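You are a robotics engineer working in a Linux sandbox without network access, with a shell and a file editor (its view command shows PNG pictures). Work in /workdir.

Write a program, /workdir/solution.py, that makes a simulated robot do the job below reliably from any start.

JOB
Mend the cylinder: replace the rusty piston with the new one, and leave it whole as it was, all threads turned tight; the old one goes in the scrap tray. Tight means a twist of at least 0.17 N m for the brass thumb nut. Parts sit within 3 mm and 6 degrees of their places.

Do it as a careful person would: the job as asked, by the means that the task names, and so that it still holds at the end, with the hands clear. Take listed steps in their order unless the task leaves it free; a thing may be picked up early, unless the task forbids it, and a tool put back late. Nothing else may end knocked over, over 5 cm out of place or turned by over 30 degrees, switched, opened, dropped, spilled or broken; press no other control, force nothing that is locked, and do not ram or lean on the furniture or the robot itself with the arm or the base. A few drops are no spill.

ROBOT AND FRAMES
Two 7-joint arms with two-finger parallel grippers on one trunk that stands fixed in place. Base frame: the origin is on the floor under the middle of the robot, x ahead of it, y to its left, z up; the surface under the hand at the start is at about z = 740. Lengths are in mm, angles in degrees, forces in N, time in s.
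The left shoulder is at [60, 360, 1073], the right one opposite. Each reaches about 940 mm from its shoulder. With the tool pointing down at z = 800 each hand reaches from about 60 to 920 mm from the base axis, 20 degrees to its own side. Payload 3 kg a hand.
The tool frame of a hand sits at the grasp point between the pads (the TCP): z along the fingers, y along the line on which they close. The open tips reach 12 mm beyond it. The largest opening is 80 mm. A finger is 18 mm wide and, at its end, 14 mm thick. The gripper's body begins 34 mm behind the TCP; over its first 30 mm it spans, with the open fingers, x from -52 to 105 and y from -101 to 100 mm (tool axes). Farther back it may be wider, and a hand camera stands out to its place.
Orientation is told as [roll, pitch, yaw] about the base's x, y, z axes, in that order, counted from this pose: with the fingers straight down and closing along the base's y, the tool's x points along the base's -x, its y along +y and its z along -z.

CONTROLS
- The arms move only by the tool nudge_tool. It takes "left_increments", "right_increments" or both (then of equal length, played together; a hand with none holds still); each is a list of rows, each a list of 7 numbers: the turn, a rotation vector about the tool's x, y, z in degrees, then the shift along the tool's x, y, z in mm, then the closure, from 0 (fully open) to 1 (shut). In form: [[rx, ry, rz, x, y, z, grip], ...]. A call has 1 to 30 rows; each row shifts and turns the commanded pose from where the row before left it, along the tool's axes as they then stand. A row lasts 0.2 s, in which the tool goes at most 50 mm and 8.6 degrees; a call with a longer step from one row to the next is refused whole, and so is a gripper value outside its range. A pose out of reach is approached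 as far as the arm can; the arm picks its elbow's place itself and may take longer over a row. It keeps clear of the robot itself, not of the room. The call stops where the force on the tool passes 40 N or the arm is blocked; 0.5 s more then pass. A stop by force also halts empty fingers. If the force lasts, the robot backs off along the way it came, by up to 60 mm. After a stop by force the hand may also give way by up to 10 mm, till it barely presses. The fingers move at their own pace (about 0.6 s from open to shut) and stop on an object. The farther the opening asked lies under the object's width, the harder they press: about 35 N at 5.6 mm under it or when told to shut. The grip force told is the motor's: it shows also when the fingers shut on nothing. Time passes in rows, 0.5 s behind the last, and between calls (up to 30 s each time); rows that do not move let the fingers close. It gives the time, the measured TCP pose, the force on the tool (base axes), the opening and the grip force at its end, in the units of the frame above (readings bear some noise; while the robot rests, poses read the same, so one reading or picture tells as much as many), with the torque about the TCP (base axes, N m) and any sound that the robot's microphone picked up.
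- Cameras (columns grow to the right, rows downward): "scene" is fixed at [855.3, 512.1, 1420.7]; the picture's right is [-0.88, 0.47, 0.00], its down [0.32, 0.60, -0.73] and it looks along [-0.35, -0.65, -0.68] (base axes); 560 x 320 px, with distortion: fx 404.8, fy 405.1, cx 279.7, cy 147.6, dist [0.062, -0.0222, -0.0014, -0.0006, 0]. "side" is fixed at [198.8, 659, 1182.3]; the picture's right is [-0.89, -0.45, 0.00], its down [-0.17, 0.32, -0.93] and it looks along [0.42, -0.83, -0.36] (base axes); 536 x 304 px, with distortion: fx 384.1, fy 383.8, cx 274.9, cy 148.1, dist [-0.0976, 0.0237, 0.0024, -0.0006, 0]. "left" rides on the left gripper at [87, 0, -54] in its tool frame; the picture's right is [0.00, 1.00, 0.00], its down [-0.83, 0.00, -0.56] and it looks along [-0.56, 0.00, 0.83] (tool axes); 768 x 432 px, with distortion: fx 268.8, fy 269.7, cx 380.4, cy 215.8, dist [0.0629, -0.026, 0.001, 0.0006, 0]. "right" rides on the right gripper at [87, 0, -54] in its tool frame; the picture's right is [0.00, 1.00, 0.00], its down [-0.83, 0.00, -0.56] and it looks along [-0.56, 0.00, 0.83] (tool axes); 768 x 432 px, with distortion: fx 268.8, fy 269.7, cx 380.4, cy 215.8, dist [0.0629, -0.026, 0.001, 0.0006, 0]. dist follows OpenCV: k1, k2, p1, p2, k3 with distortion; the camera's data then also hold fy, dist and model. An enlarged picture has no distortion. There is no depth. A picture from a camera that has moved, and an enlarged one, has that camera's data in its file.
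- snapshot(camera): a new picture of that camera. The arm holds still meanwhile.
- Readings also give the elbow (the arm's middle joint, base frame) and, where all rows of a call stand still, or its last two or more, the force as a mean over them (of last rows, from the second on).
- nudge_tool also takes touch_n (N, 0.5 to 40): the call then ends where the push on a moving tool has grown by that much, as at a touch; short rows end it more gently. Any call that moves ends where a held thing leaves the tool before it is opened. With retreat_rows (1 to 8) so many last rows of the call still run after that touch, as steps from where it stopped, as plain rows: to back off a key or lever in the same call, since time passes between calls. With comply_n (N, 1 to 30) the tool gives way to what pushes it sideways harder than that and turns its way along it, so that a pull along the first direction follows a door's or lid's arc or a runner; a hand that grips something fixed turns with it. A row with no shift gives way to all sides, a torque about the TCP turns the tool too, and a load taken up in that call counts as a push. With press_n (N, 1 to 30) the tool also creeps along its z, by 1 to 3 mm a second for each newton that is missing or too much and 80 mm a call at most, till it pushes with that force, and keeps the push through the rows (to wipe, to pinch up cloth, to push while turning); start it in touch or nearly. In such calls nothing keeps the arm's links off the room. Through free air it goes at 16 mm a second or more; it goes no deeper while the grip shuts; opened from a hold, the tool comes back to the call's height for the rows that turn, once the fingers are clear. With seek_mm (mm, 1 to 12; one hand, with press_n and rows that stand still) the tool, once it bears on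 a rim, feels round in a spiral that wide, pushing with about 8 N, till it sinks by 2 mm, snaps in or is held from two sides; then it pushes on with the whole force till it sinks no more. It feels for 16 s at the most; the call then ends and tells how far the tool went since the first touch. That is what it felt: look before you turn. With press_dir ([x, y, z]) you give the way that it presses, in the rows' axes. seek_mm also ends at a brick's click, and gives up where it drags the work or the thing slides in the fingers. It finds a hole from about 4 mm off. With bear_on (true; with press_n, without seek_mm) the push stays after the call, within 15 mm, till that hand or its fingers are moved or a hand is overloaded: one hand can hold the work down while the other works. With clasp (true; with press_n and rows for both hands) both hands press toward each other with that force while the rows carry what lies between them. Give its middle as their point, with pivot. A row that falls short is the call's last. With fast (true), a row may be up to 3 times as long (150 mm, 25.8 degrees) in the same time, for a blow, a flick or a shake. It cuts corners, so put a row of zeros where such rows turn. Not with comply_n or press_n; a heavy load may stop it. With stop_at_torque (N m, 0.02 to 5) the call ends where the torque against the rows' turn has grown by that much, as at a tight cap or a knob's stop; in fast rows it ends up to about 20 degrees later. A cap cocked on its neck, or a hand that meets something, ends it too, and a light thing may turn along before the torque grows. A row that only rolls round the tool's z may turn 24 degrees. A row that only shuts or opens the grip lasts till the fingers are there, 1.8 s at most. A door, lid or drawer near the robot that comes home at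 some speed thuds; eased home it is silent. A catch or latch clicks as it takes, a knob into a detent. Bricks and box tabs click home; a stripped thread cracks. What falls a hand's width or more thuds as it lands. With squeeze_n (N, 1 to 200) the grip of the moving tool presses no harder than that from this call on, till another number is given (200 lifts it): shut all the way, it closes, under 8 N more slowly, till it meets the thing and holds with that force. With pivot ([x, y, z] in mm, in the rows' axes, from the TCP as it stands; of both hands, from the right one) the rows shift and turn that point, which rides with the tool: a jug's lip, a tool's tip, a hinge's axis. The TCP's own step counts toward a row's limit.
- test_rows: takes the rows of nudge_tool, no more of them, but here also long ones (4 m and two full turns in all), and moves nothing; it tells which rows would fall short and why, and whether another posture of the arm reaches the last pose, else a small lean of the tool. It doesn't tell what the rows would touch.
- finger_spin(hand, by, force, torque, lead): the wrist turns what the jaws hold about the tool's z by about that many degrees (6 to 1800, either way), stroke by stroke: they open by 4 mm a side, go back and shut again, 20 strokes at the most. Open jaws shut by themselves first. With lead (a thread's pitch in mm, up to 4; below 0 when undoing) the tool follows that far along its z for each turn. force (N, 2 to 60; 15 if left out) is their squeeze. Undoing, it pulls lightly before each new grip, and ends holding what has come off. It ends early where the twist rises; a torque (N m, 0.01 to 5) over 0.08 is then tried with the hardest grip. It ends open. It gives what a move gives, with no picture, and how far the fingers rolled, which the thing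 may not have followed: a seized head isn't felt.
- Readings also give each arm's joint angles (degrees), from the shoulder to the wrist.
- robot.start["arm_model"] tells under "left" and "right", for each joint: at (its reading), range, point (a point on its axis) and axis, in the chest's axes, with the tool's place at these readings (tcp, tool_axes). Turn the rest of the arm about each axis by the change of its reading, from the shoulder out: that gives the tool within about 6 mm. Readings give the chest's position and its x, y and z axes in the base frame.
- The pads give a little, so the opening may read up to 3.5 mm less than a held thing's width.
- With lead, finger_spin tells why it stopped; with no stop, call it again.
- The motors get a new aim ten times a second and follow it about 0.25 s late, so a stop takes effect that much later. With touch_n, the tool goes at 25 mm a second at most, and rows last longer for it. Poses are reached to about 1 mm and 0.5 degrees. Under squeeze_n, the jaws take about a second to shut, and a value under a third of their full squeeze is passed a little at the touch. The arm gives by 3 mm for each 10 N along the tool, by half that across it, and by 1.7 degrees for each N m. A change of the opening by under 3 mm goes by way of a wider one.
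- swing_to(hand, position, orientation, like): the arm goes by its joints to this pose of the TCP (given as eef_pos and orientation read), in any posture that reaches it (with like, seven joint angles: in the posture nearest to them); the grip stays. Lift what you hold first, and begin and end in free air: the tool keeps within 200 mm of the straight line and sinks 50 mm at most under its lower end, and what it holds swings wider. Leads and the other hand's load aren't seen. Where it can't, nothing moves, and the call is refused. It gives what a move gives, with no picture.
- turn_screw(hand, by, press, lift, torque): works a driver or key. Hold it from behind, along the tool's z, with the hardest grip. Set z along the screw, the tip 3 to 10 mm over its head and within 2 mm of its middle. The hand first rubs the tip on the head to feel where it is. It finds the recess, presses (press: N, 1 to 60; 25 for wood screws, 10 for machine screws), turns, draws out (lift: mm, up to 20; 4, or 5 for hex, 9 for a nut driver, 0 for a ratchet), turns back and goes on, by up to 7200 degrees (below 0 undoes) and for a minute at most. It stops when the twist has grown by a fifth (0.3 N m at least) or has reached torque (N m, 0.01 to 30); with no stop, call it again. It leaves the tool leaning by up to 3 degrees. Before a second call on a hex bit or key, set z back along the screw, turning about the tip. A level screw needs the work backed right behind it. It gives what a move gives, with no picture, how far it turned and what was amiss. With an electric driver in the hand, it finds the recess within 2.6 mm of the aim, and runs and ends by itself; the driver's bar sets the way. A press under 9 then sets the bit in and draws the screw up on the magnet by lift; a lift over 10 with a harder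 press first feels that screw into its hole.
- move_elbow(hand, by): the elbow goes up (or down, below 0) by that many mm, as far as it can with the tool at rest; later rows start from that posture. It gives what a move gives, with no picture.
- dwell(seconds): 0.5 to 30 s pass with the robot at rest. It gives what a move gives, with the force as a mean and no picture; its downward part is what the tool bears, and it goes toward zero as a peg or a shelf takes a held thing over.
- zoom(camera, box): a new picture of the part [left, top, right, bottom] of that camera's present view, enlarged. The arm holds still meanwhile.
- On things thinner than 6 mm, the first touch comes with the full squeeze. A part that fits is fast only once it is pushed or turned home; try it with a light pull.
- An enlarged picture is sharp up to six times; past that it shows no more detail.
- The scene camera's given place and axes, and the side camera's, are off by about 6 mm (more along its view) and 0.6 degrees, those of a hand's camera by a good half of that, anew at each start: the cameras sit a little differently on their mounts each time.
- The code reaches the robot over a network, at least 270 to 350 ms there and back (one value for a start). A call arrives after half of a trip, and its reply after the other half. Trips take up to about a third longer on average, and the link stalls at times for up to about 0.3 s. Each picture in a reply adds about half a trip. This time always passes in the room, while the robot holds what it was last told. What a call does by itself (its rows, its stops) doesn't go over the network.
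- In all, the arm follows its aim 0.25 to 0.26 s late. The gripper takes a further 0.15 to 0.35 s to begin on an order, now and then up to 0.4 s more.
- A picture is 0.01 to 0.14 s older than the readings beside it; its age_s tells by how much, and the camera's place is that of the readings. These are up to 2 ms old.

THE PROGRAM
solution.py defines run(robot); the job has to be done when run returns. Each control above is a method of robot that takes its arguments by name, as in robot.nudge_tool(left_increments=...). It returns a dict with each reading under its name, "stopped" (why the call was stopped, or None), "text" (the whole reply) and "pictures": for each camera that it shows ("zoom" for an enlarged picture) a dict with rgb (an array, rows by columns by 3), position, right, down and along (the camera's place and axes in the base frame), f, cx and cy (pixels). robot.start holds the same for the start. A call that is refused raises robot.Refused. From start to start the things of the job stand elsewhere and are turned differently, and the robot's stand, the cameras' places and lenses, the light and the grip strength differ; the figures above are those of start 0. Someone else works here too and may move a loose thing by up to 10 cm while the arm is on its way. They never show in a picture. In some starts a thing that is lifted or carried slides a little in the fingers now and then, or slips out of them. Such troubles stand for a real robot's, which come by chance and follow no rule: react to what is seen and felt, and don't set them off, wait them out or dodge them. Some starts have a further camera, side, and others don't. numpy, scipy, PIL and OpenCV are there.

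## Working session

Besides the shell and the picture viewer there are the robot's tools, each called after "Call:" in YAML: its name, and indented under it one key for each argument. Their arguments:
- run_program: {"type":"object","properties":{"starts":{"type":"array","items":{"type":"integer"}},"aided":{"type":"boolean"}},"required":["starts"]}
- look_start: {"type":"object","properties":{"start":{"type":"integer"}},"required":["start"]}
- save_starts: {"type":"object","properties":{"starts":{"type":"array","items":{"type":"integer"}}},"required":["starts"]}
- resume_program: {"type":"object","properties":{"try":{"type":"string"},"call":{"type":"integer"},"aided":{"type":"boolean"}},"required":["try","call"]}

Start 0 reads:
time: 0.0
left_eef_pos: [478.5, 186.7, 1027.7]
left_orientation: [0.0, 0.0, 0.0]
left_ft_force: [-0.4, -0.5, -0.3]
left_wrist_torque: [0.0, 0.01, -0.04]
left_opening: 79.9
left_grip_force: 0.1
left_joint angles: [15.1, -13.2, 7.2, 140.0, 2.0, 53.1, 20.9]
left_elbow: [61.1, 347.0, 1399.8]
right_eef_pos: [501.8, -244.7, 1019.3]
right_orientation: [0.0, 0.0, 0.0]
right_ft_force: [0.9, 0.2, 0.0]
right_wrist_torque: [-0.02, 0.0, 0.01]
right_opening: 79.9
right_grip_force: 0.1
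right_joint angles: [7.7, -11.9, 6.7, 140.1, 1.8, 51.8, 13.2]
right_elbow: [72.4, -344.1, 1399.6]
chest position: [-0.1, 0.0, 1073.0]
chest axes: [[1.0, 0.0004, 0.0], [-0.0004, 1.0, 0.0], [0.0, 0.0, 1.0]]
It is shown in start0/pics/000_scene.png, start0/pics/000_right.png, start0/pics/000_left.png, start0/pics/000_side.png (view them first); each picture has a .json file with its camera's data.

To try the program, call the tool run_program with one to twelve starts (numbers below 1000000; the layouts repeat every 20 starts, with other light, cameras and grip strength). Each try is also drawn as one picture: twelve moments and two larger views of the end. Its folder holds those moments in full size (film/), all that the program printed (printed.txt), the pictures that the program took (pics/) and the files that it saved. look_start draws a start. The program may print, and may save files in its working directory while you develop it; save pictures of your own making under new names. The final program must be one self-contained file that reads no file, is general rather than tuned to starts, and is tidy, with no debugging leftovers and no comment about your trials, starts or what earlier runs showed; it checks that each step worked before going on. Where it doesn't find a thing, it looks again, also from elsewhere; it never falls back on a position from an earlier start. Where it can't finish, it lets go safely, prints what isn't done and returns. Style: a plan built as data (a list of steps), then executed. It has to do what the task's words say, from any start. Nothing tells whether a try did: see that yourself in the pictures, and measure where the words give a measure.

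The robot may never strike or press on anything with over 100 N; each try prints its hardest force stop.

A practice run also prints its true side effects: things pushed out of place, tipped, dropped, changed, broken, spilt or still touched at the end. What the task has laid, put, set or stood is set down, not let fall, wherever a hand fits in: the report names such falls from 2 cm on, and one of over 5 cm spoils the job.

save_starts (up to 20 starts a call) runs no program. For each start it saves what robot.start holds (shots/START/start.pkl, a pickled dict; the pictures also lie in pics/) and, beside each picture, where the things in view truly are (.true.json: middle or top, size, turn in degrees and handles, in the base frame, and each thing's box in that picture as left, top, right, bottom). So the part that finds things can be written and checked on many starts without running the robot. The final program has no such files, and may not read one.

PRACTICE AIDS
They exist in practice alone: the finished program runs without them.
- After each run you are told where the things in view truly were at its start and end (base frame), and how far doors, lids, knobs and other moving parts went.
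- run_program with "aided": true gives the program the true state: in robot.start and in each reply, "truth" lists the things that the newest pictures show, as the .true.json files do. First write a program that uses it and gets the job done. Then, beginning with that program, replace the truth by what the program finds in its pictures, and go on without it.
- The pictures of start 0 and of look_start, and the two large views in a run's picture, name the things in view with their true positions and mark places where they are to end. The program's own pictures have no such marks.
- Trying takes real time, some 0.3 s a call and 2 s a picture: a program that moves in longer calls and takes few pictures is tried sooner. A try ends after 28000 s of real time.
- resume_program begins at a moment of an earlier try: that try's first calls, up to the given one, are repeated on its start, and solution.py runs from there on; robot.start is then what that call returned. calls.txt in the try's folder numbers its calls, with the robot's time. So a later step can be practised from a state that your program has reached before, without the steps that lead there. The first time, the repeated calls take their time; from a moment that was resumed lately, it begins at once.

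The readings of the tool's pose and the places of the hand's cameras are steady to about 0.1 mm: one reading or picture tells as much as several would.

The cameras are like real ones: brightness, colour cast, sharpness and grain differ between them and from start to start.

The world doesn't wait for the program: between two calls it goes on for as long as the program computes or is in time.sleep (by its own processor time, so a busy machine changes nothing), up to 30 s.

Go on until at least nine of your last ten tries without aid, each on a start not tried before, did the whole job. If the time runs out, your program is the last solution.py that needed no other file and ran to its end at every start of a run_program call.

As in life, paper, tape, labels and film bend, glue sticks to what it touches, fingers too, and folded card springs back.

```bash
cd /workdir; ls -laR . | head -50; cat start0/pics/*.json; nproc; python3 -c "import sys; print(sys.version)"
```

```text
.:
total 16
drwxr-xr-x  4 agent agent 4096 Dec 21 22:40 .
drwxr-xr-x 22 root  root  4096 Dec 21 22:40 ..
drwxr-xr-x  2 agent agent 4096 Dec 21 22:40 pics
drwxr-xr-x  3 agent agent 4096 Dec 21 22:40 start0

./pics:
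total 8
drwxr-xr-x 2 agent agent 4096 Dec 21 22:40 .
drwxr-xr-x 4 agent agent 4096 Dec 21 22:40 ..

./start0:
total 12
drwxr-xr-x 3 agent agent 4096 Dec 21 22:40 .
drwxr-xr-x 4 agent agent 4096 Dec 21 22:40 ..
drwxr-xr-x 2 agent agent 4096 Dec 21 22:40 pics

./start0/pics:
total 1256
drwxr-xr-x 2 agent agent   4096 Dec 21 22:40 .
drwxr-xr-x 3 agent agent   4096 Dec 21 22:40 ..
-rw-r--r-- 1 agent agent    267 Jan  1  1970 000_left.json
-rw-r--r-- 1 agent agent 383919 Jan  1  1970 000_left.png
-rw-r--r-- 1 agent agent    270 Jan  1  1970 000_right.json
-rw-r--r-- 1 agent agent 379554 Jan  1  1970 000_right.png
-rw-r--r-- 1 agent agent    275 Jan  1  1970 000_scene.json
-rw-r--r-- 1 agent agent 261589 Jan  1  1970 000_scene.png
-rw-r--r-- 1 agent agent    272 Jan  1  1970 000_side.json
-rw-r--r-- 1 agent agent 230126 Jan  1  1970 000_side.png
{"position": [392.1, 186.4, 1080.4], "right": [0.0004, 1.0, 0.0005], "down": [0.827, -0.0007, 0.5621], "along": [0.5621, 0.0002, -0.827], "f": 268.8, "cx": 380.4, "cy": 215.8, "fy": 269.7, "dist": [0.0629, -0.026, 0.001, 0.0006, 0], "model": "radial", "age_s": 0.083}{"position": [414.9, -245.2, 1073.1], "right": [-0.0006, 1.0, 0.0002], "down": [0.8267, 0.0004, 0.5626], "along": [0.5626, 0.0005, -0.8267], "f": 268.8, "cx": 380.4, "cy": 215.8, "fy": 269.7, "dist": [0.0629, -0.026, 0.001, 0.0006, 0], "model": "radial", "age_s": 0.099}{"position": [855.3, 512.1, 1420.7], "right": [-0.8805, 0.4741, 0.0], "down": [0.3222, 0.5984, -0.7336], "along": [-0.3478, -0.6459, -0.6796], "f": 404.8, "cx": 279.7, "cy": 147.6, "fy": 405.1, "dist": [0.062, -0.0222, -0.0014, -0.0006, 0], "model": "radial", "age_s": 0.098}{"position": [198.8, 659.0, 1182.3], "right": [-0.8908, -0.4544, 0.0], "down": [-0.165, 0.3235, -0.9317], "along": [0.4234, -0.83, -0.3631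], "f": 384.1, "cx": 274.9, "cy": 148.1, "fy": 383.8, "dist": [-0.0976, 0.0237, 0.0024, -0.0006, 0], "model": "radial", "age_s": 0.09}2
3.13.15 (main, Aug  5 2026, 12:25:43) [GCC 15.3.0]
```

View /workdir/start0/pics/000_scene.png

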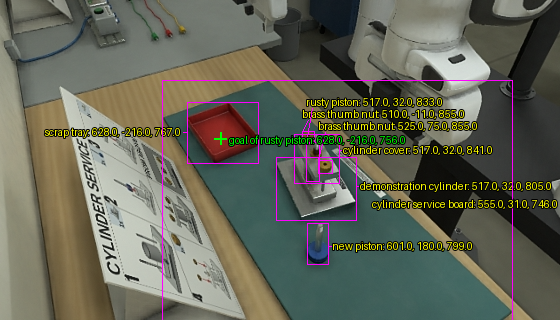

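View /workdir/start0/pics/000_right.png

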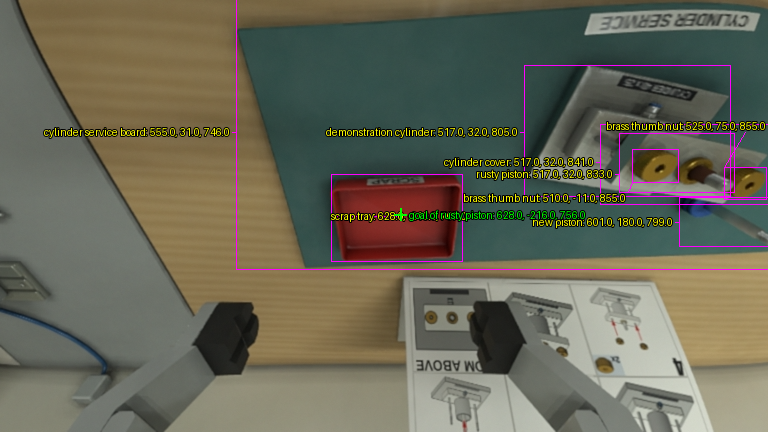

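View /workdir/start0/pics/000_left.png

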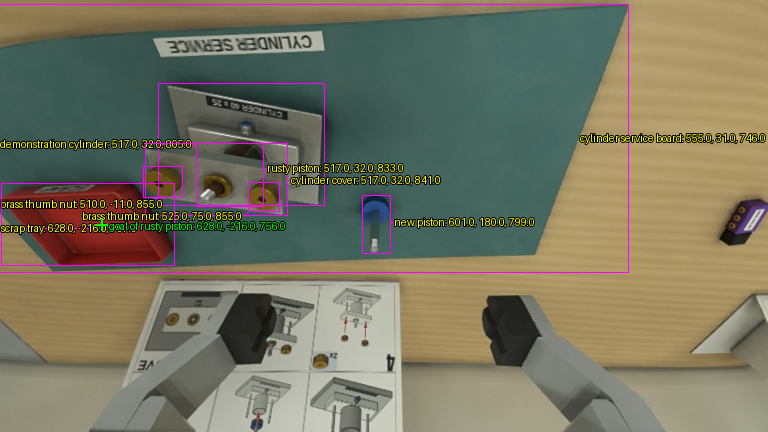

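View /workdir/start0/pics/000_side.png

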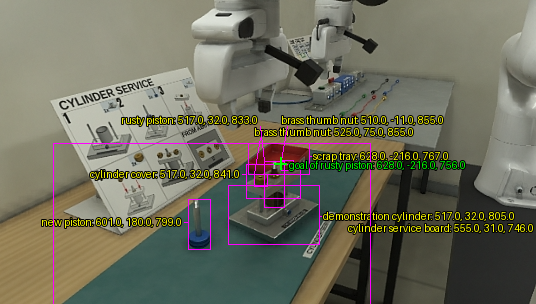

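Call:
save_starts:
  starts: [0,1,2,3,4,5,6,7,8,9,10,11,12,13,14,15,16,17,18,19]

```text
shots/0: start.pkl, pics/000_scene.true.json, pics/000_right.true.json, pics/000_left.true.json, pics/000_side.true.json
shots/1: start.pkl, pics/000_scene.true.json, pics/000_right.true.json, pics/000_left.true.json, pics/000_side.true.json
shots/2: start.pkl, pics/000_scene.true.json, pics/000_right.true.json, pics/000_left.true.json, pics/000_side.true.json
shots/3: start.pkl, pics/000_scene.true.json, pics/000_right.true.json, pics/000_left.true.json, pics/000_side.true.json
shots/4: start.pkl, pics/000_scene.true.json, pics/000_right.true.json, pics/000_left.true.json, pics/000_side.true.json
shots/5: start.pkl, pics/000_scene.true.json, pics/000_right.true.json, pics/000_left.true.json, pics/000_side.true.json
shots/6: start.pkl, pics/000_scene.true.json, pics/000_right.true.json, pics/000_left.true.json, pics/000_side.true.json
shots/7: start.pkl, pics/000_scene.true.json, pics/000_right.true.json, pics/000_left.true.json, pics/000_side.true.json
shots/8: start.pkl, pics/000_scene.true.json, pics/000_right.true.json, pics/000_left.true.json, pics/000_side.true.json
shots/9: start.pkl, pics/000_scene.true.json, pics/000_right.true.json, pics/000_left.true.json, pics/000_side.true.json
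shots/10: start.pkl, pics/000_scene.true.json, pics/000_right.true.json, pics/000_left.true.json, pics/000_side.true.json
shots/11: start.pkl, pics/000_scene.true.json, pics/000_right.true.json, pics/000_left.true.json, pics/000_side.true.json
shots/12: start.pkl, pics/000_scene.true.json, pics/000_right.true.json, pics/000_left.true.json, pics/000_side.true.json
shots/13: start.pkl, pics/000_scene.true.json, pics/000_right.true.json, pics/000_left.true.json, pics/000_side.true.json
shots/14: start.pkl, pics/000_scene.true.json, pics/000_right.true.json, pics/000_left.true.json, pics/000_side.true.json
shots/15: start.pkl, pics/000_scene.true.json, pics/000_right.true.json, pics/000_left.true.json, pics/000_side.true.json
shots/16: start.pkl, pics/000_scene.true.json, pics/000_right.true.json, pics/000_left.true.json, pics/000_side.true.json
shots/17: start.pkl, pics/000_scene.true.json, pics/000_right.true.json, pics/000_left.true.json, pics/000_side.true.json
shots/18: start.pkl, pics/000_scene.true.json, pics/000_right.true.json, pics/000_left.true.json, pics/000_side.true.json
shots/19: start.pkl, pics/000_scene.true.json, pics/000_right.true.json, pics/000_left.true.json, pics/000_side.true.json
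```

```bash
cd /workdir; ls -R shots | head -40; cat shots/0/pics/*left*.true.json; python3 -c "
import pickle
d=pickle.load(open('shots/0/start.pkl','rb'))
for k,v in d.items():
    if k=='pictures':
        for c,p in v.items(): print(c,{a:(b if a!='rgb' else b.shape) for a,b in p.items()})
    else: print(k,repr(v))
"
```

```text
shots:
0
1
10
11
12
13
14
15
16
17
18
19
2
3
4
5
6
7
8
9

shots/0:
pics
start.pkl

shots/0/pics:
000_left.json
000_left.png
000_left.true.json
000_right.json
000_right.png
000_right.true.json
000_scene.json
000_scene.png
000_scene.true.json
000_side.json
000_side.png
000_side.true.json

{"time_s": 0.0, "things": [{"name": "demonstration cylinder", "centre": [517.0, 32.0, 805.0], "size": [160.0, 120.0, 107.0], "yaw": -100.0, "tilt": 0, "foot_top_z": [752.0, 859.0], "box": [158, 83, 324, 205]}, {"name": "new piston", "centre": [601.0, 180.0, 799.0], "size": [39.0, 39.0, 94.0], "yaw": 34.0, "tilt": 0, "foot_top_z": [752.0, 846.0], "box": [362, 195, 390, 253]}, {"name": "cylinder cover", "centre": [517.0, 32.0, 841.0], "size": [116.0, 50.0, 26.0], "yaw": -100.0, "tilt": 0, "foot_top_z": [828.0, 854.0], "box": [145, 143, 287, 215]}, {"name": "brass thumb nut", "centre": [525.0, 75.0, 855.0], "size": [25.0, 25.0, 15.0], "yaw": -100.0, "tilt": 0, "foot_top_z": [848.0, 863.0], "box": [248, 182, 279, 211]}, {"name": "brass thumb nut", "centre": [510.0, -11.0, 855.0], "size": [25.0, 25.0, 15.0], "yaw": -100.0, "tilt": 0, "foot_top_z": [848.0, 863.0], "box": [143, 166, 182, 197]}, {"name": "rusty piston", "centre": [517.0, 32.0, 833.0], "size": [39.0, 39.0, 94.0], "yaw": -100.0, "tilt": 0, "foot_top_z": [786.0, 880.0], "box": [196, 143, 263, 206]}, {"name": "scrap tray", "top": [628.0, -216.0, 756.0], "size": [150.0, 110.0], "yaw": 93.0}, {"name": "scrap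 tray", "centre": [628.0, -216.0, 767.0], "size": [160.0, 120.0, 30.0], "yaw": -87.0, "tilt": 0, "foot_top_z": [752.0, 782.0], "box": [1, 183, 174, 265]}, {"name": "cylinder service board", "centre": [555.0, 31.0, 746.0], "size": [800.0, 320.0, 12.0], "yaw": -87.0, "tilt": 0, "foot_top_z": [740.0, 752.0], "box": [-29, 4, 628, 272]}]}stopped None
text 'time: 0.0\nleft_eef_pos: [478.5, 186.7, 1027.7]\nleft_orientation: [0.0, 0.0, 0.0]\nleft_ft_force: [-0.4, -0.5, -0.3]\nleft_wrist_torque: [0.0, 0.01, -0.04]\nleft_opening: 79.9\nleft_grip_force: 0.1\nleft_joint angles: [15.1, -13.2, 7.2, 140.0, 2.0, 53.1, 20.9]\nleft_elbow: [61.1, 347.0, 1399.8]\nright_eef_pos: [501.8, -244.7, 1019.3]\nright_orientation: [0.0, 0.0, 0.0]\nright_ft_force: [0.9, 0.2, 0.0]\nright_wrist_torque: [-0.02, 0.0, 0.01]\nright_opening: 79.9\nright_grip_force: 0.1\nright_joint angles: [7.7, -11.9, 6.7, 140.1, 1.8, 51.8, 13.2]\nright_elbow: [72.4, -344.1, 1399.6]\nchest position: [-0.1, 0.0, 1073.0]\nchest axes: [[1.0, 0.0004, 0.0], [-0.0004, 1.0, 0.0], [0.0, 0.0, 1.0]]'
time 0.0
left_eef_pos [478.5, 186.7, 1027.7]
left_orientation [0.0, 0.0, 0.0]
left_ft_force [-0.4, -0.5, -0.3]
left_wrist_torque [0.0, 0.01, -0.04]
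left_opening 79.9
left_grip_force 0.1
left_joint angles [15.1, -13.2, 7.2, 140.0, 2.0, 53.1, 20.9]
left_elbow [61.1, 347.0, 1399.8]
right_eef_pos [501.8, -244.7, 1019.3]
right_orientation [0.0, 0.0, 0.0]
right_ft_force [0.9, 0.2, 0.0]
right_wrist_torque [-0.02, 0.0, 0.01]
right_opening 79.9
right_grip_force 0.1
right_joint angles [7.7, -11.9, 6.7, 140.1, 1.8, 51.8, 13.2]
right_elbow [72.4, -344.1, 1399.6]
chest position [-0.1, 0.0, 1073.0]
chest axes [[1.0, 0.0004, 0.0], [-0.0004, 1.0, 0.0], [0.0, 0.0, 1.0]]
scene {'position': array([ 855.3,  512.1, 1420.7]), 'right': array([-0.8805,  0.4741,  0.    ]), 'down': array([ 0.3222,  0.5984, -0.7336]), 'along': array([-0.3478, -0.6459, -0.6796]), 'f': 404.8, 'cx': 279.7, 'cy': 147.6, 'fy': 405.1, 'dist': array([ 0.062 , -0.0222, -0.0014, -0.0006,  0.    ]), 'model': 'radial', 'age_s': 0.098, 'rgb': (320, 560, 3)}
right {'position': array([ 414.9, -245.2, 1073.1]), 'right': array([-6.e-04,  1.e+00,  2.e-04]), 'down': array([8.267e-01, 4.000e-04, 5.626e-01]), 'along': array([ 5.626e-01,  5.000e-04, -8.267e-01]), 'f': 268.8, 'cx': 380.4, 'cy': 215.8, 'fy': 269.7, 'dist': array([ 0.0629, -0.026 ,  0.001 ,  0.0006,  0.    ]), 'model': 'radial', 'age_s': 0.099, 'rgb': (432, 768, 3)}
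left {'position': array([ 392.1,  186.4, 1080.4]), 'right': array([4.e-04, 1.e+00, 5.e-04]), 'down': array([ 8.270e-01, -7.000e-04,  5.621e-01]), 'along': array([ 5.621e-01,  2.000e-04, -8.270e-01]), 'f': 268.8, 'cx': 380.4, 'cy': 215.8, 'fy': 269.7, 'dist': array([ 0.0629, -0.026 ,  0.001 ,  0.0006,  0.    ]), 'model': 'radial', 'age_s': 0.083, 'rgb': (432, 768, 3)}
side {'position': array([ 198.8,  659. , 1182.3]), 'right': array([-0.8908, -0.4544,  0.    ]), 'down': array([-0.165 ,  0.3235, -0.9317]), 'along': array([ 0.4234, -0.83  , -0.3631]), 'f': 384.1, 'cx': 274.9, 'cy': 148.1, 'fy': 383.8, 'dist': array([-0.0976,  0.0237,  0.0024, -0.0006,  0.    ]), 'model': 'radial', 'age_s': 0.09, 'rgb': (304, 536, 3)}
arm_model {'left': {'at': [15.13, -13.22, 7.21, 140.04, 2.05, 53.11, 20.91], 'range': [[-164.0, 164.0], [-99.0, 99.0], [-164.0, 164.0], [6.0, 174.0], [-164.0, 164.0], [-33.0, 179.0], [-209.0, 119.0]], 'point': [[60.0, 360.0, 0.0], [60.0, 360.0, 0.0], [-9.8, 378.9, 307.6], [64.5, 348.1, 326.3], [396.5, 218.0, 161.7], [396.5, 218.0, 161.7], [478.6, 186.6, 54.7]], 'axis': [[0.0, 0.0, -1.0], [0.2611, 0.9653, 0.0], [0.2207, -0.0597, -0.9735], [0.377, 0.9258, 0.0287], [-0.7469, 0.2855, 0.6005], [0.3572, 0.934, 0.0001], [0.0002, -0.0002, 1.0]], 'slides': [False, False, False, False, False, False, False], 'tcp': [478.6, 186.6, -45.3], 'tool_axes': [[-1.0, 0.0002, 0.0002], [0.0002, 1.0, 0.0002], [-0.0002, 0.0002, -1.0]]}, 'right': {'at': [7.74, -11.94, 6.72, 140.11, 1.76, 51.76, 13.2], 'range': [[-164.0, 164.0], [-99.0, 99.0], [-164.0, 164.0], [6.0, 174.0], [-164.0, 164.0], [-33.0, 179.0], [-209.0, 119.0]], 'point': [[60.0, -360.0, 0.0], [60.0, -360.0, 0.0], [-4.8, -368.8, 309.2], [73.3, -348.4, 326.1], [416.0, -265.3, 153.2], [416.0, -265.3, 153.2], [501.7, -245.1, 46.2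]], 'axis': [[0.0, 0.0, 1.0], [-0.1347, 0.9909, 0.0], [-0.2051, -0.0279, 0.9784], [-0.2473, 0.9686, -0.0242], [0.7646, 0.1798, -0.6189], [-0.2289, 0.9735, 0.0], [0.0001, 0.0, -1.0]], 'slides': [False, False, False, False, False, False, False], 'tcp': [501.7, -245.1, -53.8], 'tool_axes': [[-1.0, -0.0005, -0.0001], [-0.0005, 1.0, 0.0], [0.0001, 0.0, -1.0]]}}
```

```bash
cd /workdir; cat > truth.py <<'E'
import json,glob,pickle
def truth(s):
    out={}
    for f in glob.glob(f'shots/{s}/pics/*.true.json'):
        for t in json.load(open(f))['things']:
            if 'centre' in t:
                out[(t['name'],tuple(t['centre']))]=t
    return list(out.values())
if __name__=='__main__':
  for s in range(20):
    d=pickle.load(open(f'shots/{s}/start.pkl','rb'))
    print('==',s,list(d['pictures']),d['left_eef_pos'],d['right_eef_pos'],d['chest position'],d['left_orientation'])
    for t in sorted(truth(s),key=lambda t:t['name']): print('   ',t['name'],t['centre'],t['size'],t['yaw'],t['foot_top_z'])
E
python3 truth.py
```

```text
== 0 ['scene', 'right', 'left', 'side'] [478.5, 186.7, 1027.7] [501.8, -244.7, 1019.3] [-0.1, 0.0, 1073.0] [0.0, 0.0, 0.0]
    brass thumb nut [525.0, 75.0, 855.0] [25.0, 25.0, 15.0] -100.0 [848.0, 863.0]
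    brass thumb nut [510.0, -11.0, 855.0] [25.0, 25.0, 15.0] -100.0 [848.0, 863.0]
    cylinder cover [517.0, 32.0, 841.0] [116.0, 50.0, 26.0] -100.0 [828.0, 854.0]
    cylinder service board [555.0, 31.0, 746.0] [800.0, 320.0, 12.0] -87.0 [740.0, 752.0]
    demonstration cylinder [517.0, 32.0, 805.0] [160.0, 120.0, 107.0] -100.0 [752.0, 859.0]
    new piston [601.0, 180.0, 799.0] [39.0, 39.0, 94.0] 34.0 [752.0, 846.0]
    rusty piston [517.0, 32.0, 833.0] [39.0, 39.0, 94.0] -100.0 [786.0, 880.0]
    scrap tray [628.0, -216.0, 767.0] [160.0, 120.0, 30.0] -87.0 [752.0, 782.0]
== 1 ['scene', 'right', 'left', 'side'] [530.2, 163.9, 1060.8] [620.8, -222.9, 1043.3] [0.1, 0.1, 1073.0] [0.0, 0.0, 0.0]
    brass thumb nut [646.0, 49.0, 855.0] [25.0, 25.0, 15.0] -65.0 [848.0, 863.0]
    brass thumb nut [683.0, -30.0, 855.0] [25.0, 25.0, 15.0] -65.0 [848.0, 863.0]
    cylinder cover [665.0, 10.0, 841.0] [116.0, 50.0, 26.0] -65.0 [828.0, 854.0]
    cylinder service board [701.0, 9.0, 746.0] [800.0, 320.0, 12.0] -91.0 [740.0, 752.0]
    demonstration cylinder [665.0, 10.0, 805.0] [160.0, 120.0, 107.0] -65.0 [752.0, 859.0]
    new piston [843.0, 146.0, 799.0] [39.0, 39.0, 94.0] -16.0 [752.0, 846.0]
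    rusty piston [665.0, 10.0, 833.0] [39.0, 39.0, 94.0] -65.0 [786.0, 880.0]
    scrap tray [757.0, -242.0, 767.0] [160.0, 120.0, 30.0] -91.0 [752.0, 782.0]
== 2 ['scene', 'right', 'left', 'side'] [477.0, 191.3, 1113.2] [562.0, -272.2, 1122.7] [0.0, 0.0, 1072.9] [0.0, 0.0, 0.0]
    brass thumb nut [674.0, 37.0, 855.0] [25.0, 25.0, 15.0] -123.0 [848.0, 863.0]
    brass thumb nut [626.0, -37.0, 855.0] [25.0, 25.0, 15.0] -123.0 [848.0, 863.0]
    cylinder cover [650.0, 0.0, 841.0] [116.0, 50.0, 26.0] -123.0 [828.0, 854.0]
    cylinder service board [649.0, 14.0, 746.0] [800.0, 320.0, 12.0] -89.0 [740.0, 752.0]
    demonstration cylinder [650.0, 0.0, 805.0] [160.0, 120.0, 107.0] -123.0 [752.0, 859.0]
    new piston [678.0, 280.0, 799.0] [39.0, 39.0, 94.0] -33.0 [752.0, 846.0]
    rusty piston [650.0, 0.0, 833.0] [39.0, 39.0, 94.0] -123.0 [786.0, 880.0]
    scrap tray [713.0, -235.0, 767.0] [160.0, 120.0, 30.0] -89.0 [752.0, 782.0]
== 3 ['scene', 'right', 'left', 'side'] [560.4, 241.9, 1080.7] [571.5, -187.9, 1086.8] [0.1, 0.0, 1073.1] [0.0, 0.0, 0.0]
    brass thumb nut [487.0, 109.0, 855.0] [25.0, 25.0, 15.0] -89.0 [848.0, 863.0]
    brass thumb nut [488.0, 21.0, 855.0] [25.0, 25.0, 15.0] -89.0 [848.0, 863.0]
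    cylinder cover [488.0, 65.0, 841.0] [116.0, 50.0, 26.0] -89.0 [828.0, 854.0]
    cylinder leaflet [817.0, 206.0, 873.0] [420.0, 193.0, 265.0] -90.0 [740.0, 1005.0]
    cylinder service board [499.0, -22.0, 746.0] [800.0, 320.0, 12.0] -89.0 [740.0, 752.0]
    demonstration cylinder [488.0, 65.0, 805.0] [160.0, 120.0, 107.0] -89.0 [752.0, 859.0]
    new piston [607.0, 26.0, 799.0] [39.0, 39.0, 94.0] 174.0 [752.0, 846.0]
    rusty piston [488.0, 65.0, 833.0] [39.0, 39.0, 94.0] -89.0 [786.0, 880.0]
    scrap tray [565.0, -270.0, 767.0] [160.0, 120.0, 30.0] -89.0 [752.0, 782.0]
== 4 ['scene', 'right', 'left', 'side'] [603.2, 97.5, 1114.0] [481.7, -400.8, 1032.3] [0.1, -0.0, 1073.0] [0.0, 0.0, 0.0]
    brass thumb nut [503.0, -85.0, 855.0] [25.0, 25.0, 15.0] -100.0 [848.0, 863.0]
    brass thumb nut [487.0, -171.0, 855.0] [25.0, 25.0, 15.0] -100.0 [848.0, 863.0]
    cylinder cover [495.0, -128.0, 841.0] [116.0, 50.0, 26.0] -100.0 [828.0, 854.0]
    cylinder leaflet [824.0, -84.0, 873.0] [420.0, 193.0, 265.0] -75.0 [740.0, 1005.0]
    cylinder service board [486.0, -84.0, 746.0] [800.0, 320.0, 12.0] -90.0 [740.0, 752.0]
    demonstration cylinder [495.0, -128.0, 805.0] [160.0, 120.0, 107.0] -100.0 [752.0, 859.0]
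    new piston [625.0, -89.0, 799.0] [39.0, 39.0, 94.0] -173.0 [752.0, 846.0]
    rusty piston [495.0, -128.0, 833.0] [39.0, 39.0, 94.0] -100.0 [786.0, 880.0]
    scrap tray [547.0, -334.0, 767.0] [160.0, 120.0, 30.0] -90.0 [752.0, 782.0]
== 5 ['scene', 'right', 'left', 'side'] [515.1, 178.9, 1094.3] [548.4, -248.9, 1080.3] [-0.2, 0.1, 1072.9] [0.0, 0.0, 0.0]
    brass thumb nut [522.0, 50.0, 855.0] [25.0, 25.0, 15.0] -59.0 [848.0, 863.0]
    brass thumb nut [567.0, -26.0, 855.0] [25.0, 25.0, 15.0] -59.0 [848.0, 863.0]
    cylinder cover [545.0, 12.0, 841.0] [116.0, 50.0, 26.0] -59.0 [828.0, 854.0]
    cylinder service board [556.0, -24.0, 746.0] [800.0, 320.0, 12.0] -89.0 [740.0, 752.0]
    demonstration cylinder [545.0, 12.0, 805.0] [160.0, 120.0, 107.0] -59.0 [752.0, 859.0]
    new piston [702.0, -30.0, 799.0] [39.0, 39.0, 94.0] 45.0 [752.0, 846.0]
    rusty piston [545.0, 12.0, 833.0] [39.0, 39.0, 94.0] -59.0 [786.0, 880.0]
    scrap tray [622.0, -273.0, 767.0] [160.0, 120.0, 30.0] -89.0 [752.0, 782.0]
== 6 ['scene', 'right', 'left', 'side'] [492.4, 400.8, 1080.2] [587.6, 15.3, 1025.3] [-0.1, -0.0, 1072.9] [0.0, 0.0, 0.0]
    brass thumb nut [548.0, 284.0, 855.0] [25.0, 25.0, 15.0] -99.0 [848.0, 863.0]
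    brass thumb nut [534.0, 197.0, 855.0] [25.0, 25.0, 15.0] -99.0 [848.0, 863.0]
    cylinder cover [541.0, 241.0, 841.0] [116.0, 50.0, 26.0] -99.0 [828.0, 854.0]
    cylinder leaflet [813.0, 34.0, 873.0] [420.0, 193.0, 265.0] -91.0 [740.0, 1005.0]
    cylinder service board [495.0, 165.0, 746.0] [800.0, 320.0, 12.0] -88.0 [740.0, 752.0]
    demonstration cylinder [541.0, 241.0, 805.0] [160.0, 120.0, 107.0] -99.0 [752.0, 859.0]
    new piston [598.0, 386.0, 799.0] [39.0, 39.0, 94.0] -10.0 [752.0, 846.0]
    rusty piston [541.0, 241.0, 833.0] [39.0, 39.0, 94.0] -99.0 [786.0, 880.0]
    scrap tray [565.0, -82.0, 767.0] [160.0, 120.0, 30.0] -88.0 [752.0, 782.0]
== 7 ['scene', 'right', 'left', 'side'] [467.2, 233.4, 1062.2] [553.4, -137.8, 1124.5] [0.0, 0.1, 1073.1] [0.0, 0.0, 0.0]
    brass thumb nut [582.0, 141.0, 855.0] [25.0, 25.0, 15.0] -137.0 [848.0, 863.0]
    brass thumb nut [517.0, 82.0, 855.0] [25.0, 25.0, 15.0] -137.0 [848.0, 863.0]
    cylinder cover [549.0, 111.0, 841.0] [116.0, 50.0, 26.0] -137.0 [828.0, 854.0]
    cylinder service board [586.0, 92.0, 746.0] [800.0, 320.0, 12.0] -89.0 [740.0, 752.0]
    demonstration cylinder [549.0, 111.0, 805.0] [160.0, 120.0, 107.0] -137.0 [752.0, 859.0]
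    new piston [742.0, 182.0, 799.0] [39.0, 39.0, 94.0] -107.0 [752.0, 846.0]
    rusty piston [549.0, 111.0, 833.0] [39.0, 39.0, 94.0] -137.0 [786.0, 880.0]
    scrap tray [649.0, -158.0, 767.0] [160.0, 120.0, 30.0] -89.0 [752.0, 782.0]
== 8 ['scene', 'right', 'left', 'side'] [476.0, 299.0, 1057.6] [585.3, -210.8, 1125.1] [-0.0, 0.2, 1072.9] [0.0, 0.0, 0.0]
    brass thumb nut [700.0, 103.0, 855.0] [25.0, 25.0, 15.0] -89.0 [848.0, 863.0]
    brass thumb nut [701.0, 15.0, 855.0] [25.0, 25.0, 15.0] -89.0 [848.0, 863.0]
    cylinder cover [701.0, 59.0, 841.0] [116.0, 50.0, 26.0] -89.0 [828.0, 854.0]
    cylinder service board [655.0, 130.0, 746.0] [800.0, 320.0, 12.0] -88.0 [740.0, 752.0]
    demonstration cylinder [701.0, 59.0, 805.0] [160.0, 120.0, 107.0] -89.0 [752.0, 859.0]
    new piston [636.0, 357.0, 799.0] [39.0, 39.0, 94.0] -27.0 [752.0, 846.0]
    rusty piston [701.0, 59.0, 833.0] [39.0, 39.0, 94.0] -89.0 [786.0, 880.0]
    scrap tray [723.0, -118.0, 767.0] [160.0, 120.0, 30.0] -88.0 [752.0, 782.0]
== 9 ['scene', 'right', 'left', 'side'] [405.3, 65.2, 1088.7] [401.8, -333.0, 1087.2] [0.0, -0.0, 1073.1] [0.0, 0.0, 0.0]
    brass thumb nut [457.0, -94.0, 855.0] [25.0, 25.0, 15.0] -85.0 [848.0, 863.0]
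    brass thumb nut [465.0, -182.0, 855.0] [25.0, 25.0, 15.0] -85.0 [848.0, 863.0]
    cylinder cover [461.0, -138.0, 841.0] [116.0, 50.0, 26.0] -85.0 [828.0, 854.0]
    cylinder service board [490.0, -96.0, 746.0] [800.0, 320.0, 12.0] -88.0 [740.0, 752.0]
    demonstration cylinder [461.0, -138.0, 805.0] [160.0, 120.0, 107.0] -85.0 [752.0, 859.0]
    new piston [602.0, 4.0, 799.0] [39.0, 39.0, 94.0] -50.0 [752.0, 846.0]
    rusty piston [461.0, -138.0, 833.0] [39.0, 39.0, 94.0] -85.0 [786.0, 880.0]
    scrap tray [558.0, -344.0, 767.0] [160.0, 120.0, 30.0] -88.0 [752.0, 782.0]
== 10 ['scene', 'right', 'left', 'side'] [498.2, 225.2, 1035.0] [556.4, -292.2, 1063.8] [-0.0, -0.1, 1072.9] [0.0, 0.0, 0.0]
    brass thumb nut [552.0, 29.0, 855.0] [25.0, 25.0, 15.0] -123.0 [848.0, 863.0]
    brass thumb nut [504.0, -44.0, 855.0] [25.0, 25.0, 15.0] -123.0 [848.0, 863.0]
    cylinder cover [528.0, -7.0, 841.0] [116.0, 50.0, 26.0] -123.0 [828.0, 854.0]
    cylinder leaflet [845.0, -81.0, 873.0] [420.0, 193.0, 265.0] -83.0 [740.0, 1005.0]
    cylinder service board [500.0, -48.0, 746.0] [800.0, 320.0, 12.0] -88.0 [740.0, 752.0]
    demonstration cylinder [528.0, -7.0, 805.0] [160.0, 120.0, 107.0] -123.0 [752.0, 859.0]
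    new piston [524.0, 248.0, 799.0] [39.0, 39.0, 94.0] -93.0 [752.0, 846.0]
    rusty piston [528.0, -7.0, 833.0] [39.0, 39.0, 94.0] -123.0 [786.0, 880.0]
    scrap tray [569.0, -296.0, 767.0] [160.0, 120.0, 30.0] -88.0 [752.0, 782.0]
== 11 ['scene', 'right', 'left', 'side'] [467.1, 367.1, 1113.9] [646.8, -105.7, 1093.1] [-0.0, 0.0, 1072.8] [0.0, 0.0, 0.0]
    brass thumb nut [702.0, 185.0, 855.0] [25.0, 25.0, 15.0] -139.0 [848.0, 863.0]
    brass thumb nut [636.0, 128.0, 855.0] [25.0, 25.0, 15.0] -139.0 [848.0, 863.0]
    cylinder cover [669.0, 157.0, 841.0] [116.0, 50.0, 26.0] -139.0 [828.0, 854.0]
    cylinder leaflet [961.0, 7.0, 873.0] [420.0, 193.0, 265.0] -81.0 [740.0, 1005.0]
    cylinder service board [654.0, 180.0, 746.0] [800.0, 320.0, 12.0] -91.0 [740.0, 752.0]
    demonstration cylinder [669.0, 157.0, 805.0] [160.0, 120.0, 107.0] -139.0 [752.0, 859.0]
    new piston [677.0, 300.0, 799.0] [39.0, 39.0, 94.0] -17.0 [752.0, 846.0]
    rusty piston [669.0, 157.0, 833.0] [39.0, 39.0, 94.0] -139.0 [786.0, 880.0]
    scrap tray [711.0, -70.0, 767.0] [160.0, 120.0, 30.0] -91.0 [752.0, 782.0]
== 12 ['scene', 'right', 'left', 'side'] [484.7, 296.2, 1119.9] [592.1, -183.6, 1034.6] [-0.2, -0.2, 1073.1] [0.0, 0.0, 0.0]
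    brass thumb nut [680.0, 124.0, 855.0] [25.0, 25.0, 15.0] -88.0 [848.0, 863.0]
    brass thumb nut [683.0, 36.0, 855.0] [25.0, 25.0, 15.0] -88.0 [848.0, 863.0]
    cylinder cover [682.0, 80.0, 841.0] [116.0, 50.0, 26.0] -88.0 [828.0, 854.0]
    cylinder service board [657.0, 123.0, 746.0] [800.0, 320.0, 12.0] -89.0 [740.0, 752.0]
    demonstration cylinder [682.0, 80.0, 805.0] [160.0, 120.0, 107.0] -88.0 [752.0, 859.0]
    new piston [631.0, 253.0, 799.0] [39.0, 39.0, 94.0] -146.0 [752.0, 846.0]
    rusty piston [682.0, 80.0, 833.0] [39.0, 39.0, 94.0] -88.0 [786.0, 880.0]
    scrap tray [724.0, -125.0, 767.0] [160.0, 120.0, 30.0] -89.0 [752.0, 782.0]
== 13 ['scene', 'right', 'left', 'side'] [554.6, 250.1, 1093.2] [483.3, -265.3, 1068.1] [-0.1, -0.1, 1072.8] [0.0, 0.0, 0.0]
    brass thumb nut [552.0, 66.0, 855.0] [25.0, 25.0, 15.0] -90.0 [848.0, 863.0]
    brass thumb nut [552.0, -22.0, 855.0] [25.0, 25.0, 15.0] -90.0 [848.0, 863.0]
    cylinder cover [552.0, 22.0, 841.0] [116.0, 50.0, 26.0] -90.0 [828.0, 854.0]
    cylinder service board [591.0, -157.0, 746.0] [800.0, 320.0, 12.0] -88.0 [740.0, 752.0]
    demonstration cylinder [552.0, 22.0, 805.0] [160.0, 120.0, 107.0] -90.0 [752.0, 859.0]
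    new piston [656.0, -114.0, 799.0] [39.0, 39.0, 94.0] 105.0 [752.0, 846.0]
    rusty piston [552.0, 22.0, 833.0] [39.0, 39.0, 94.0] -90.0 [786.0, 880.0]
    scrap tray [682.0, -291.0, 767.0] [160.0, 120.0, 30.0] -126.0 [752.0, 782.0]
== 14 ['scene', 'right', 'left', 'side'] [483.8, 217.7, 1087.8] [508.5, -213.1, 1035.9] [-0.1, -0.0, 1072.9] [0.0, 0.0, 0.0]
    brass thumb nut [615.0, 46.0, 855.0] [25.0, 25.0, 15.0] -96.0 [848.0, 863.0]
    brass thumb nut [605.0, -41.0, 855.0] [25.0, 25.0, 15.0] -96.0 [848.0, 863.0]
    cylinder cover [610.0, 3.0, 841.0] [116.0, 50.0, 26.0] -96.0 [828.0, 854.0]
    cylinder service board [585.0, -9.0, 746.0] [800.0, 320.0, 12.0] -91.0 [740.0, 752.0]
    demonstration cylinder [610.0, 3.0, 805.0] [160.0, 120.0, 107.0] -96.0 [752.0, 859.0]
    new piston [742.0, 115.0, 799.0] [39.0, 39.0, 94.0] -80.0 [752.0, 846.0]
    rusty piston [610.0, 3.0, 833.0] [39.0, 39.0, 94.0] -96.0 [786.0, 880.0]
    scrap tray [639.0, -260.0, 767.0] [160.0, 120.0, 30.0] -91.0 [752.0, 782.0]
== 15 ['scene', 'right', 'left', 'side'] [563.0, 217.7, 1046.7] [498.2, -135.7, 1085.2] [0.0, -0.1, 1073.0] [0.0, 0.0, 0.0]
    brass thumb nut [520.0, 82.0, 855.0] [25.0, 25.0, 15.0] -79.0 [848.0, 863.0]
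    brass thumb nut [537.0, -5.0, 855.0] [25.0, 25.0, 15.0] -79.0 [848.0, 863.0]
    cylinder cover [529.0, 38.0, 841.0] [116.0, 50.0, 26.0] -79.0 [828.0, 854.0]
    cylinder leaflet [872.0, 98.0, 873.0] [420.0, 193.0, 265.0] -81.0 [740.0, 1005.0]
    cylinder service board [535.0, 16.0, 746.0] [800.0, 320.0, 12.0] -92.0 [740.0, 752.0]
    demonstration cylinder [529.0, 38.0, 805.0] [160.0, 120.0, 107.0] -79.0 [752.0, 859.0]
    new piston [751.0, 163.0, 778.0] [39.0, 39.0, 94.0] 22.0 [735.0, 821.0]
    rusty piston [529.0, 38.0, 833.0] [39.0, 39.0, 94.0] -79.0 [786.0, 880.0]
    scrap tray [588.0, -235.0, 767.0] [160.0, 120.0, 30.0] -92.0 [752.0, 782.0]
== 16 ['scene', 'right', 'left', 'side'] [527.0, 225.7, 1069.5] [511.3, -178.7, 1063.1] [0.1, -0.0, 1073.0] [0.0, 0.0, 0.0]
    brass thumb nut [620.0, 48.0, 855.0] [25.0, 25.0, 15.0] -91.0 [848.0, 863.0]
    brass thumb nut [618.0, -40.0, 855.0] [25.0, 25.0, 15.0] -91.0 [848.0, 863.0]
    cylinder cover [619.0, 4.0, 841.0] [116.0, 50.0, 26.0] -91.0 [828.0, 854.0]
    cylinder service board [598.0, -6.0, 746.0] [800.0, 320.0, 12.0] -89.0 [740.0, 752.0]
    demonstration cylinder [619.0, 4.0, 805.0] [160.0, 120.0, 107.0] -91.0 [752.0, 859.0]
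    new piston [556.0, 162.0, 799.0] [39.0, 39.0, 94.0] -71.0 [752.0, 846.0]
    rusty piston [619.0, 4.0, 833.0] [39.0, 39.0, 94.0] -91.0 [786.0, 880.0]
    scrap tray [665.0, -254.0, 767.0] [160.0, 120.0, 30.0] -89.0 [752.0, 782.0]
== 17 ['scene', 'right', 'left', 'side'] [564.3, 389.7, 1095.8] [406.1, -60.3, 1075.9] [-0.1, 0.1, 1073.0] [0.0, 0.0, 0.0]
    brass thumb nut [637.0, 237.0, 855.0] [25.0, 25.0, 15.0] -47.0 [848.0, 863.0]
    brass thumb nut [697.0, 173.0, 855.0] [25.0, 25.0, 15.0] -47.0 [848.0, 863.0]
    cylinder cover [667.0, 205.0, 841.0] [116.0, 50.0, 26.0] -47.0 [828.0, 854.0]
    cylinder service board [655.0, 157.0, 746.0] [800.0, 320.0, 12.0] -89.0 [740.0, 752.0]
    demonstration cylinder [667.0, 205.0, 805.0] [160.0, 120.0, 107.0] -47.0 [752.0, 859.0]
    new piston [765.0, 428.0, 799.0] [39.0, 39.0, 94.0] 94.0 [752.0, 846.0]
    rusty piston [667.0, 205.0, 833.0] [39.0, 39.0, 94.0] -47.0 [786.0, 880.0]
    scrap tray [721.0, -91.0, 767.0] [160.0, 120.0, 30.0] -89.0 [752.0, 782.0]
== 18 ['scene', 'right', 'left', 'side'] [661.6, 149.4, 1126.3] [516.9, -376.8, 1046.8] [-0.1, 0.0, 1072.8] [0.0, 0.0, 0.0]
    brass thumb nut [637.0, -101.0, 855.0] [25.0, 25.0, 15.0] -79.0 [848.0, 863.0]
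    brass thumb nut [654.0, -187.0, 855.0] [25.0, 25.0, 15.0] -79.0 [848.0, 863.0]
    cylinder cover [645.0, -144.0, 841.0] [116.0, 50.0, 26.0] -79.0 [828.0, 854.0]
    cylinder service board [591.0, -87.0, 746.0] [800.0, 320.0, 12.0] -91.0 [740.0, 752.0]
    demonstration cylinder [645.0, -144.0, 805.0] [160.0, 120.0, 107.0] -79.0 [752.0, 859.0]
    new piston [753.0, 36.0, 799.0] [39.0, 39.0, 94.0] -77.0 [752.0, 846.0]
    rusty piston [645.0, -144.0, 833.0] [39.0, 39.0, 94.0] -79.0 [786.0, 880.0]
    scrap tray [646.0, -338.0, 767.0] [160.0, 120.0, 30.0] -91.0 [752.0, 782.0]
== 19 ['scene', 'right', 'left', 'side'] [568.1, 29.4, 1107.9] [484.0, -333.6, 1125.2] [0.0, -0.1, 1073.3] [0.0, 0.0, 0.0]
    brass thumb nut [531.0, -98.0, 855.0] [25.0, 25.0, 15.0] -112.0 [848.0, 863.0]
    brass thumb nut [498.0, -179.0, 855.0] [25.0, 25.0, 15.0] -112.0 [848.0, 863.0]
    cylinder cover [514.0, -139.0, 841.0] [116.0, 50.0, 26.0] -112.0 [828.0, 854.0]
    cylinder leaflet [875.0, -131.0, 873.0] [420.0, 193.0, 265.0] -84.0 [740.0, 1005.0]
    cylinder service board [535.0, -84.0, 746.0] [800.0, 320.0, 12.0] -88.0 [740.0, 752.0]
    demonstration cylinder [514.0, -139.0, 805.0] [160.0, 120.0, 107.0] -112.0 [752.0, 859.0]
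    new piston [753.0, -40.0, 778.0] [39.0, 39.0, 94.0] -121.0 [732.0, 823.0]
    rusty piston [514.0, -139.0, 833.0] [39.0, 39.0, 94.0] -112.0 [786.0, 880.0]
    scrap tray [603.0, -332.0, 767.0] [160.0, 120.0, 30.0] -88.0 [752.0, 782.0]
```

```bash
cd /workdir; mkdir -p my; python3 -c "
from PIL import Image
for c in ['left','right','scene']:
  for k in range(2):
    ims=[Image.open(f'shots/{s}/pics/000_{c}.png') for s in range(k*10,k*10+10)]
    W,H=640,360
    M=Image.new('RGB',(W*3,H*4))
    for i,im in enumerate(ims): M.paste(im.resize((W,H)),(i%3*W,i//3*H))
    M.save(f'my/m_{c}{k}.png')
"
```

```text
(no output)
```

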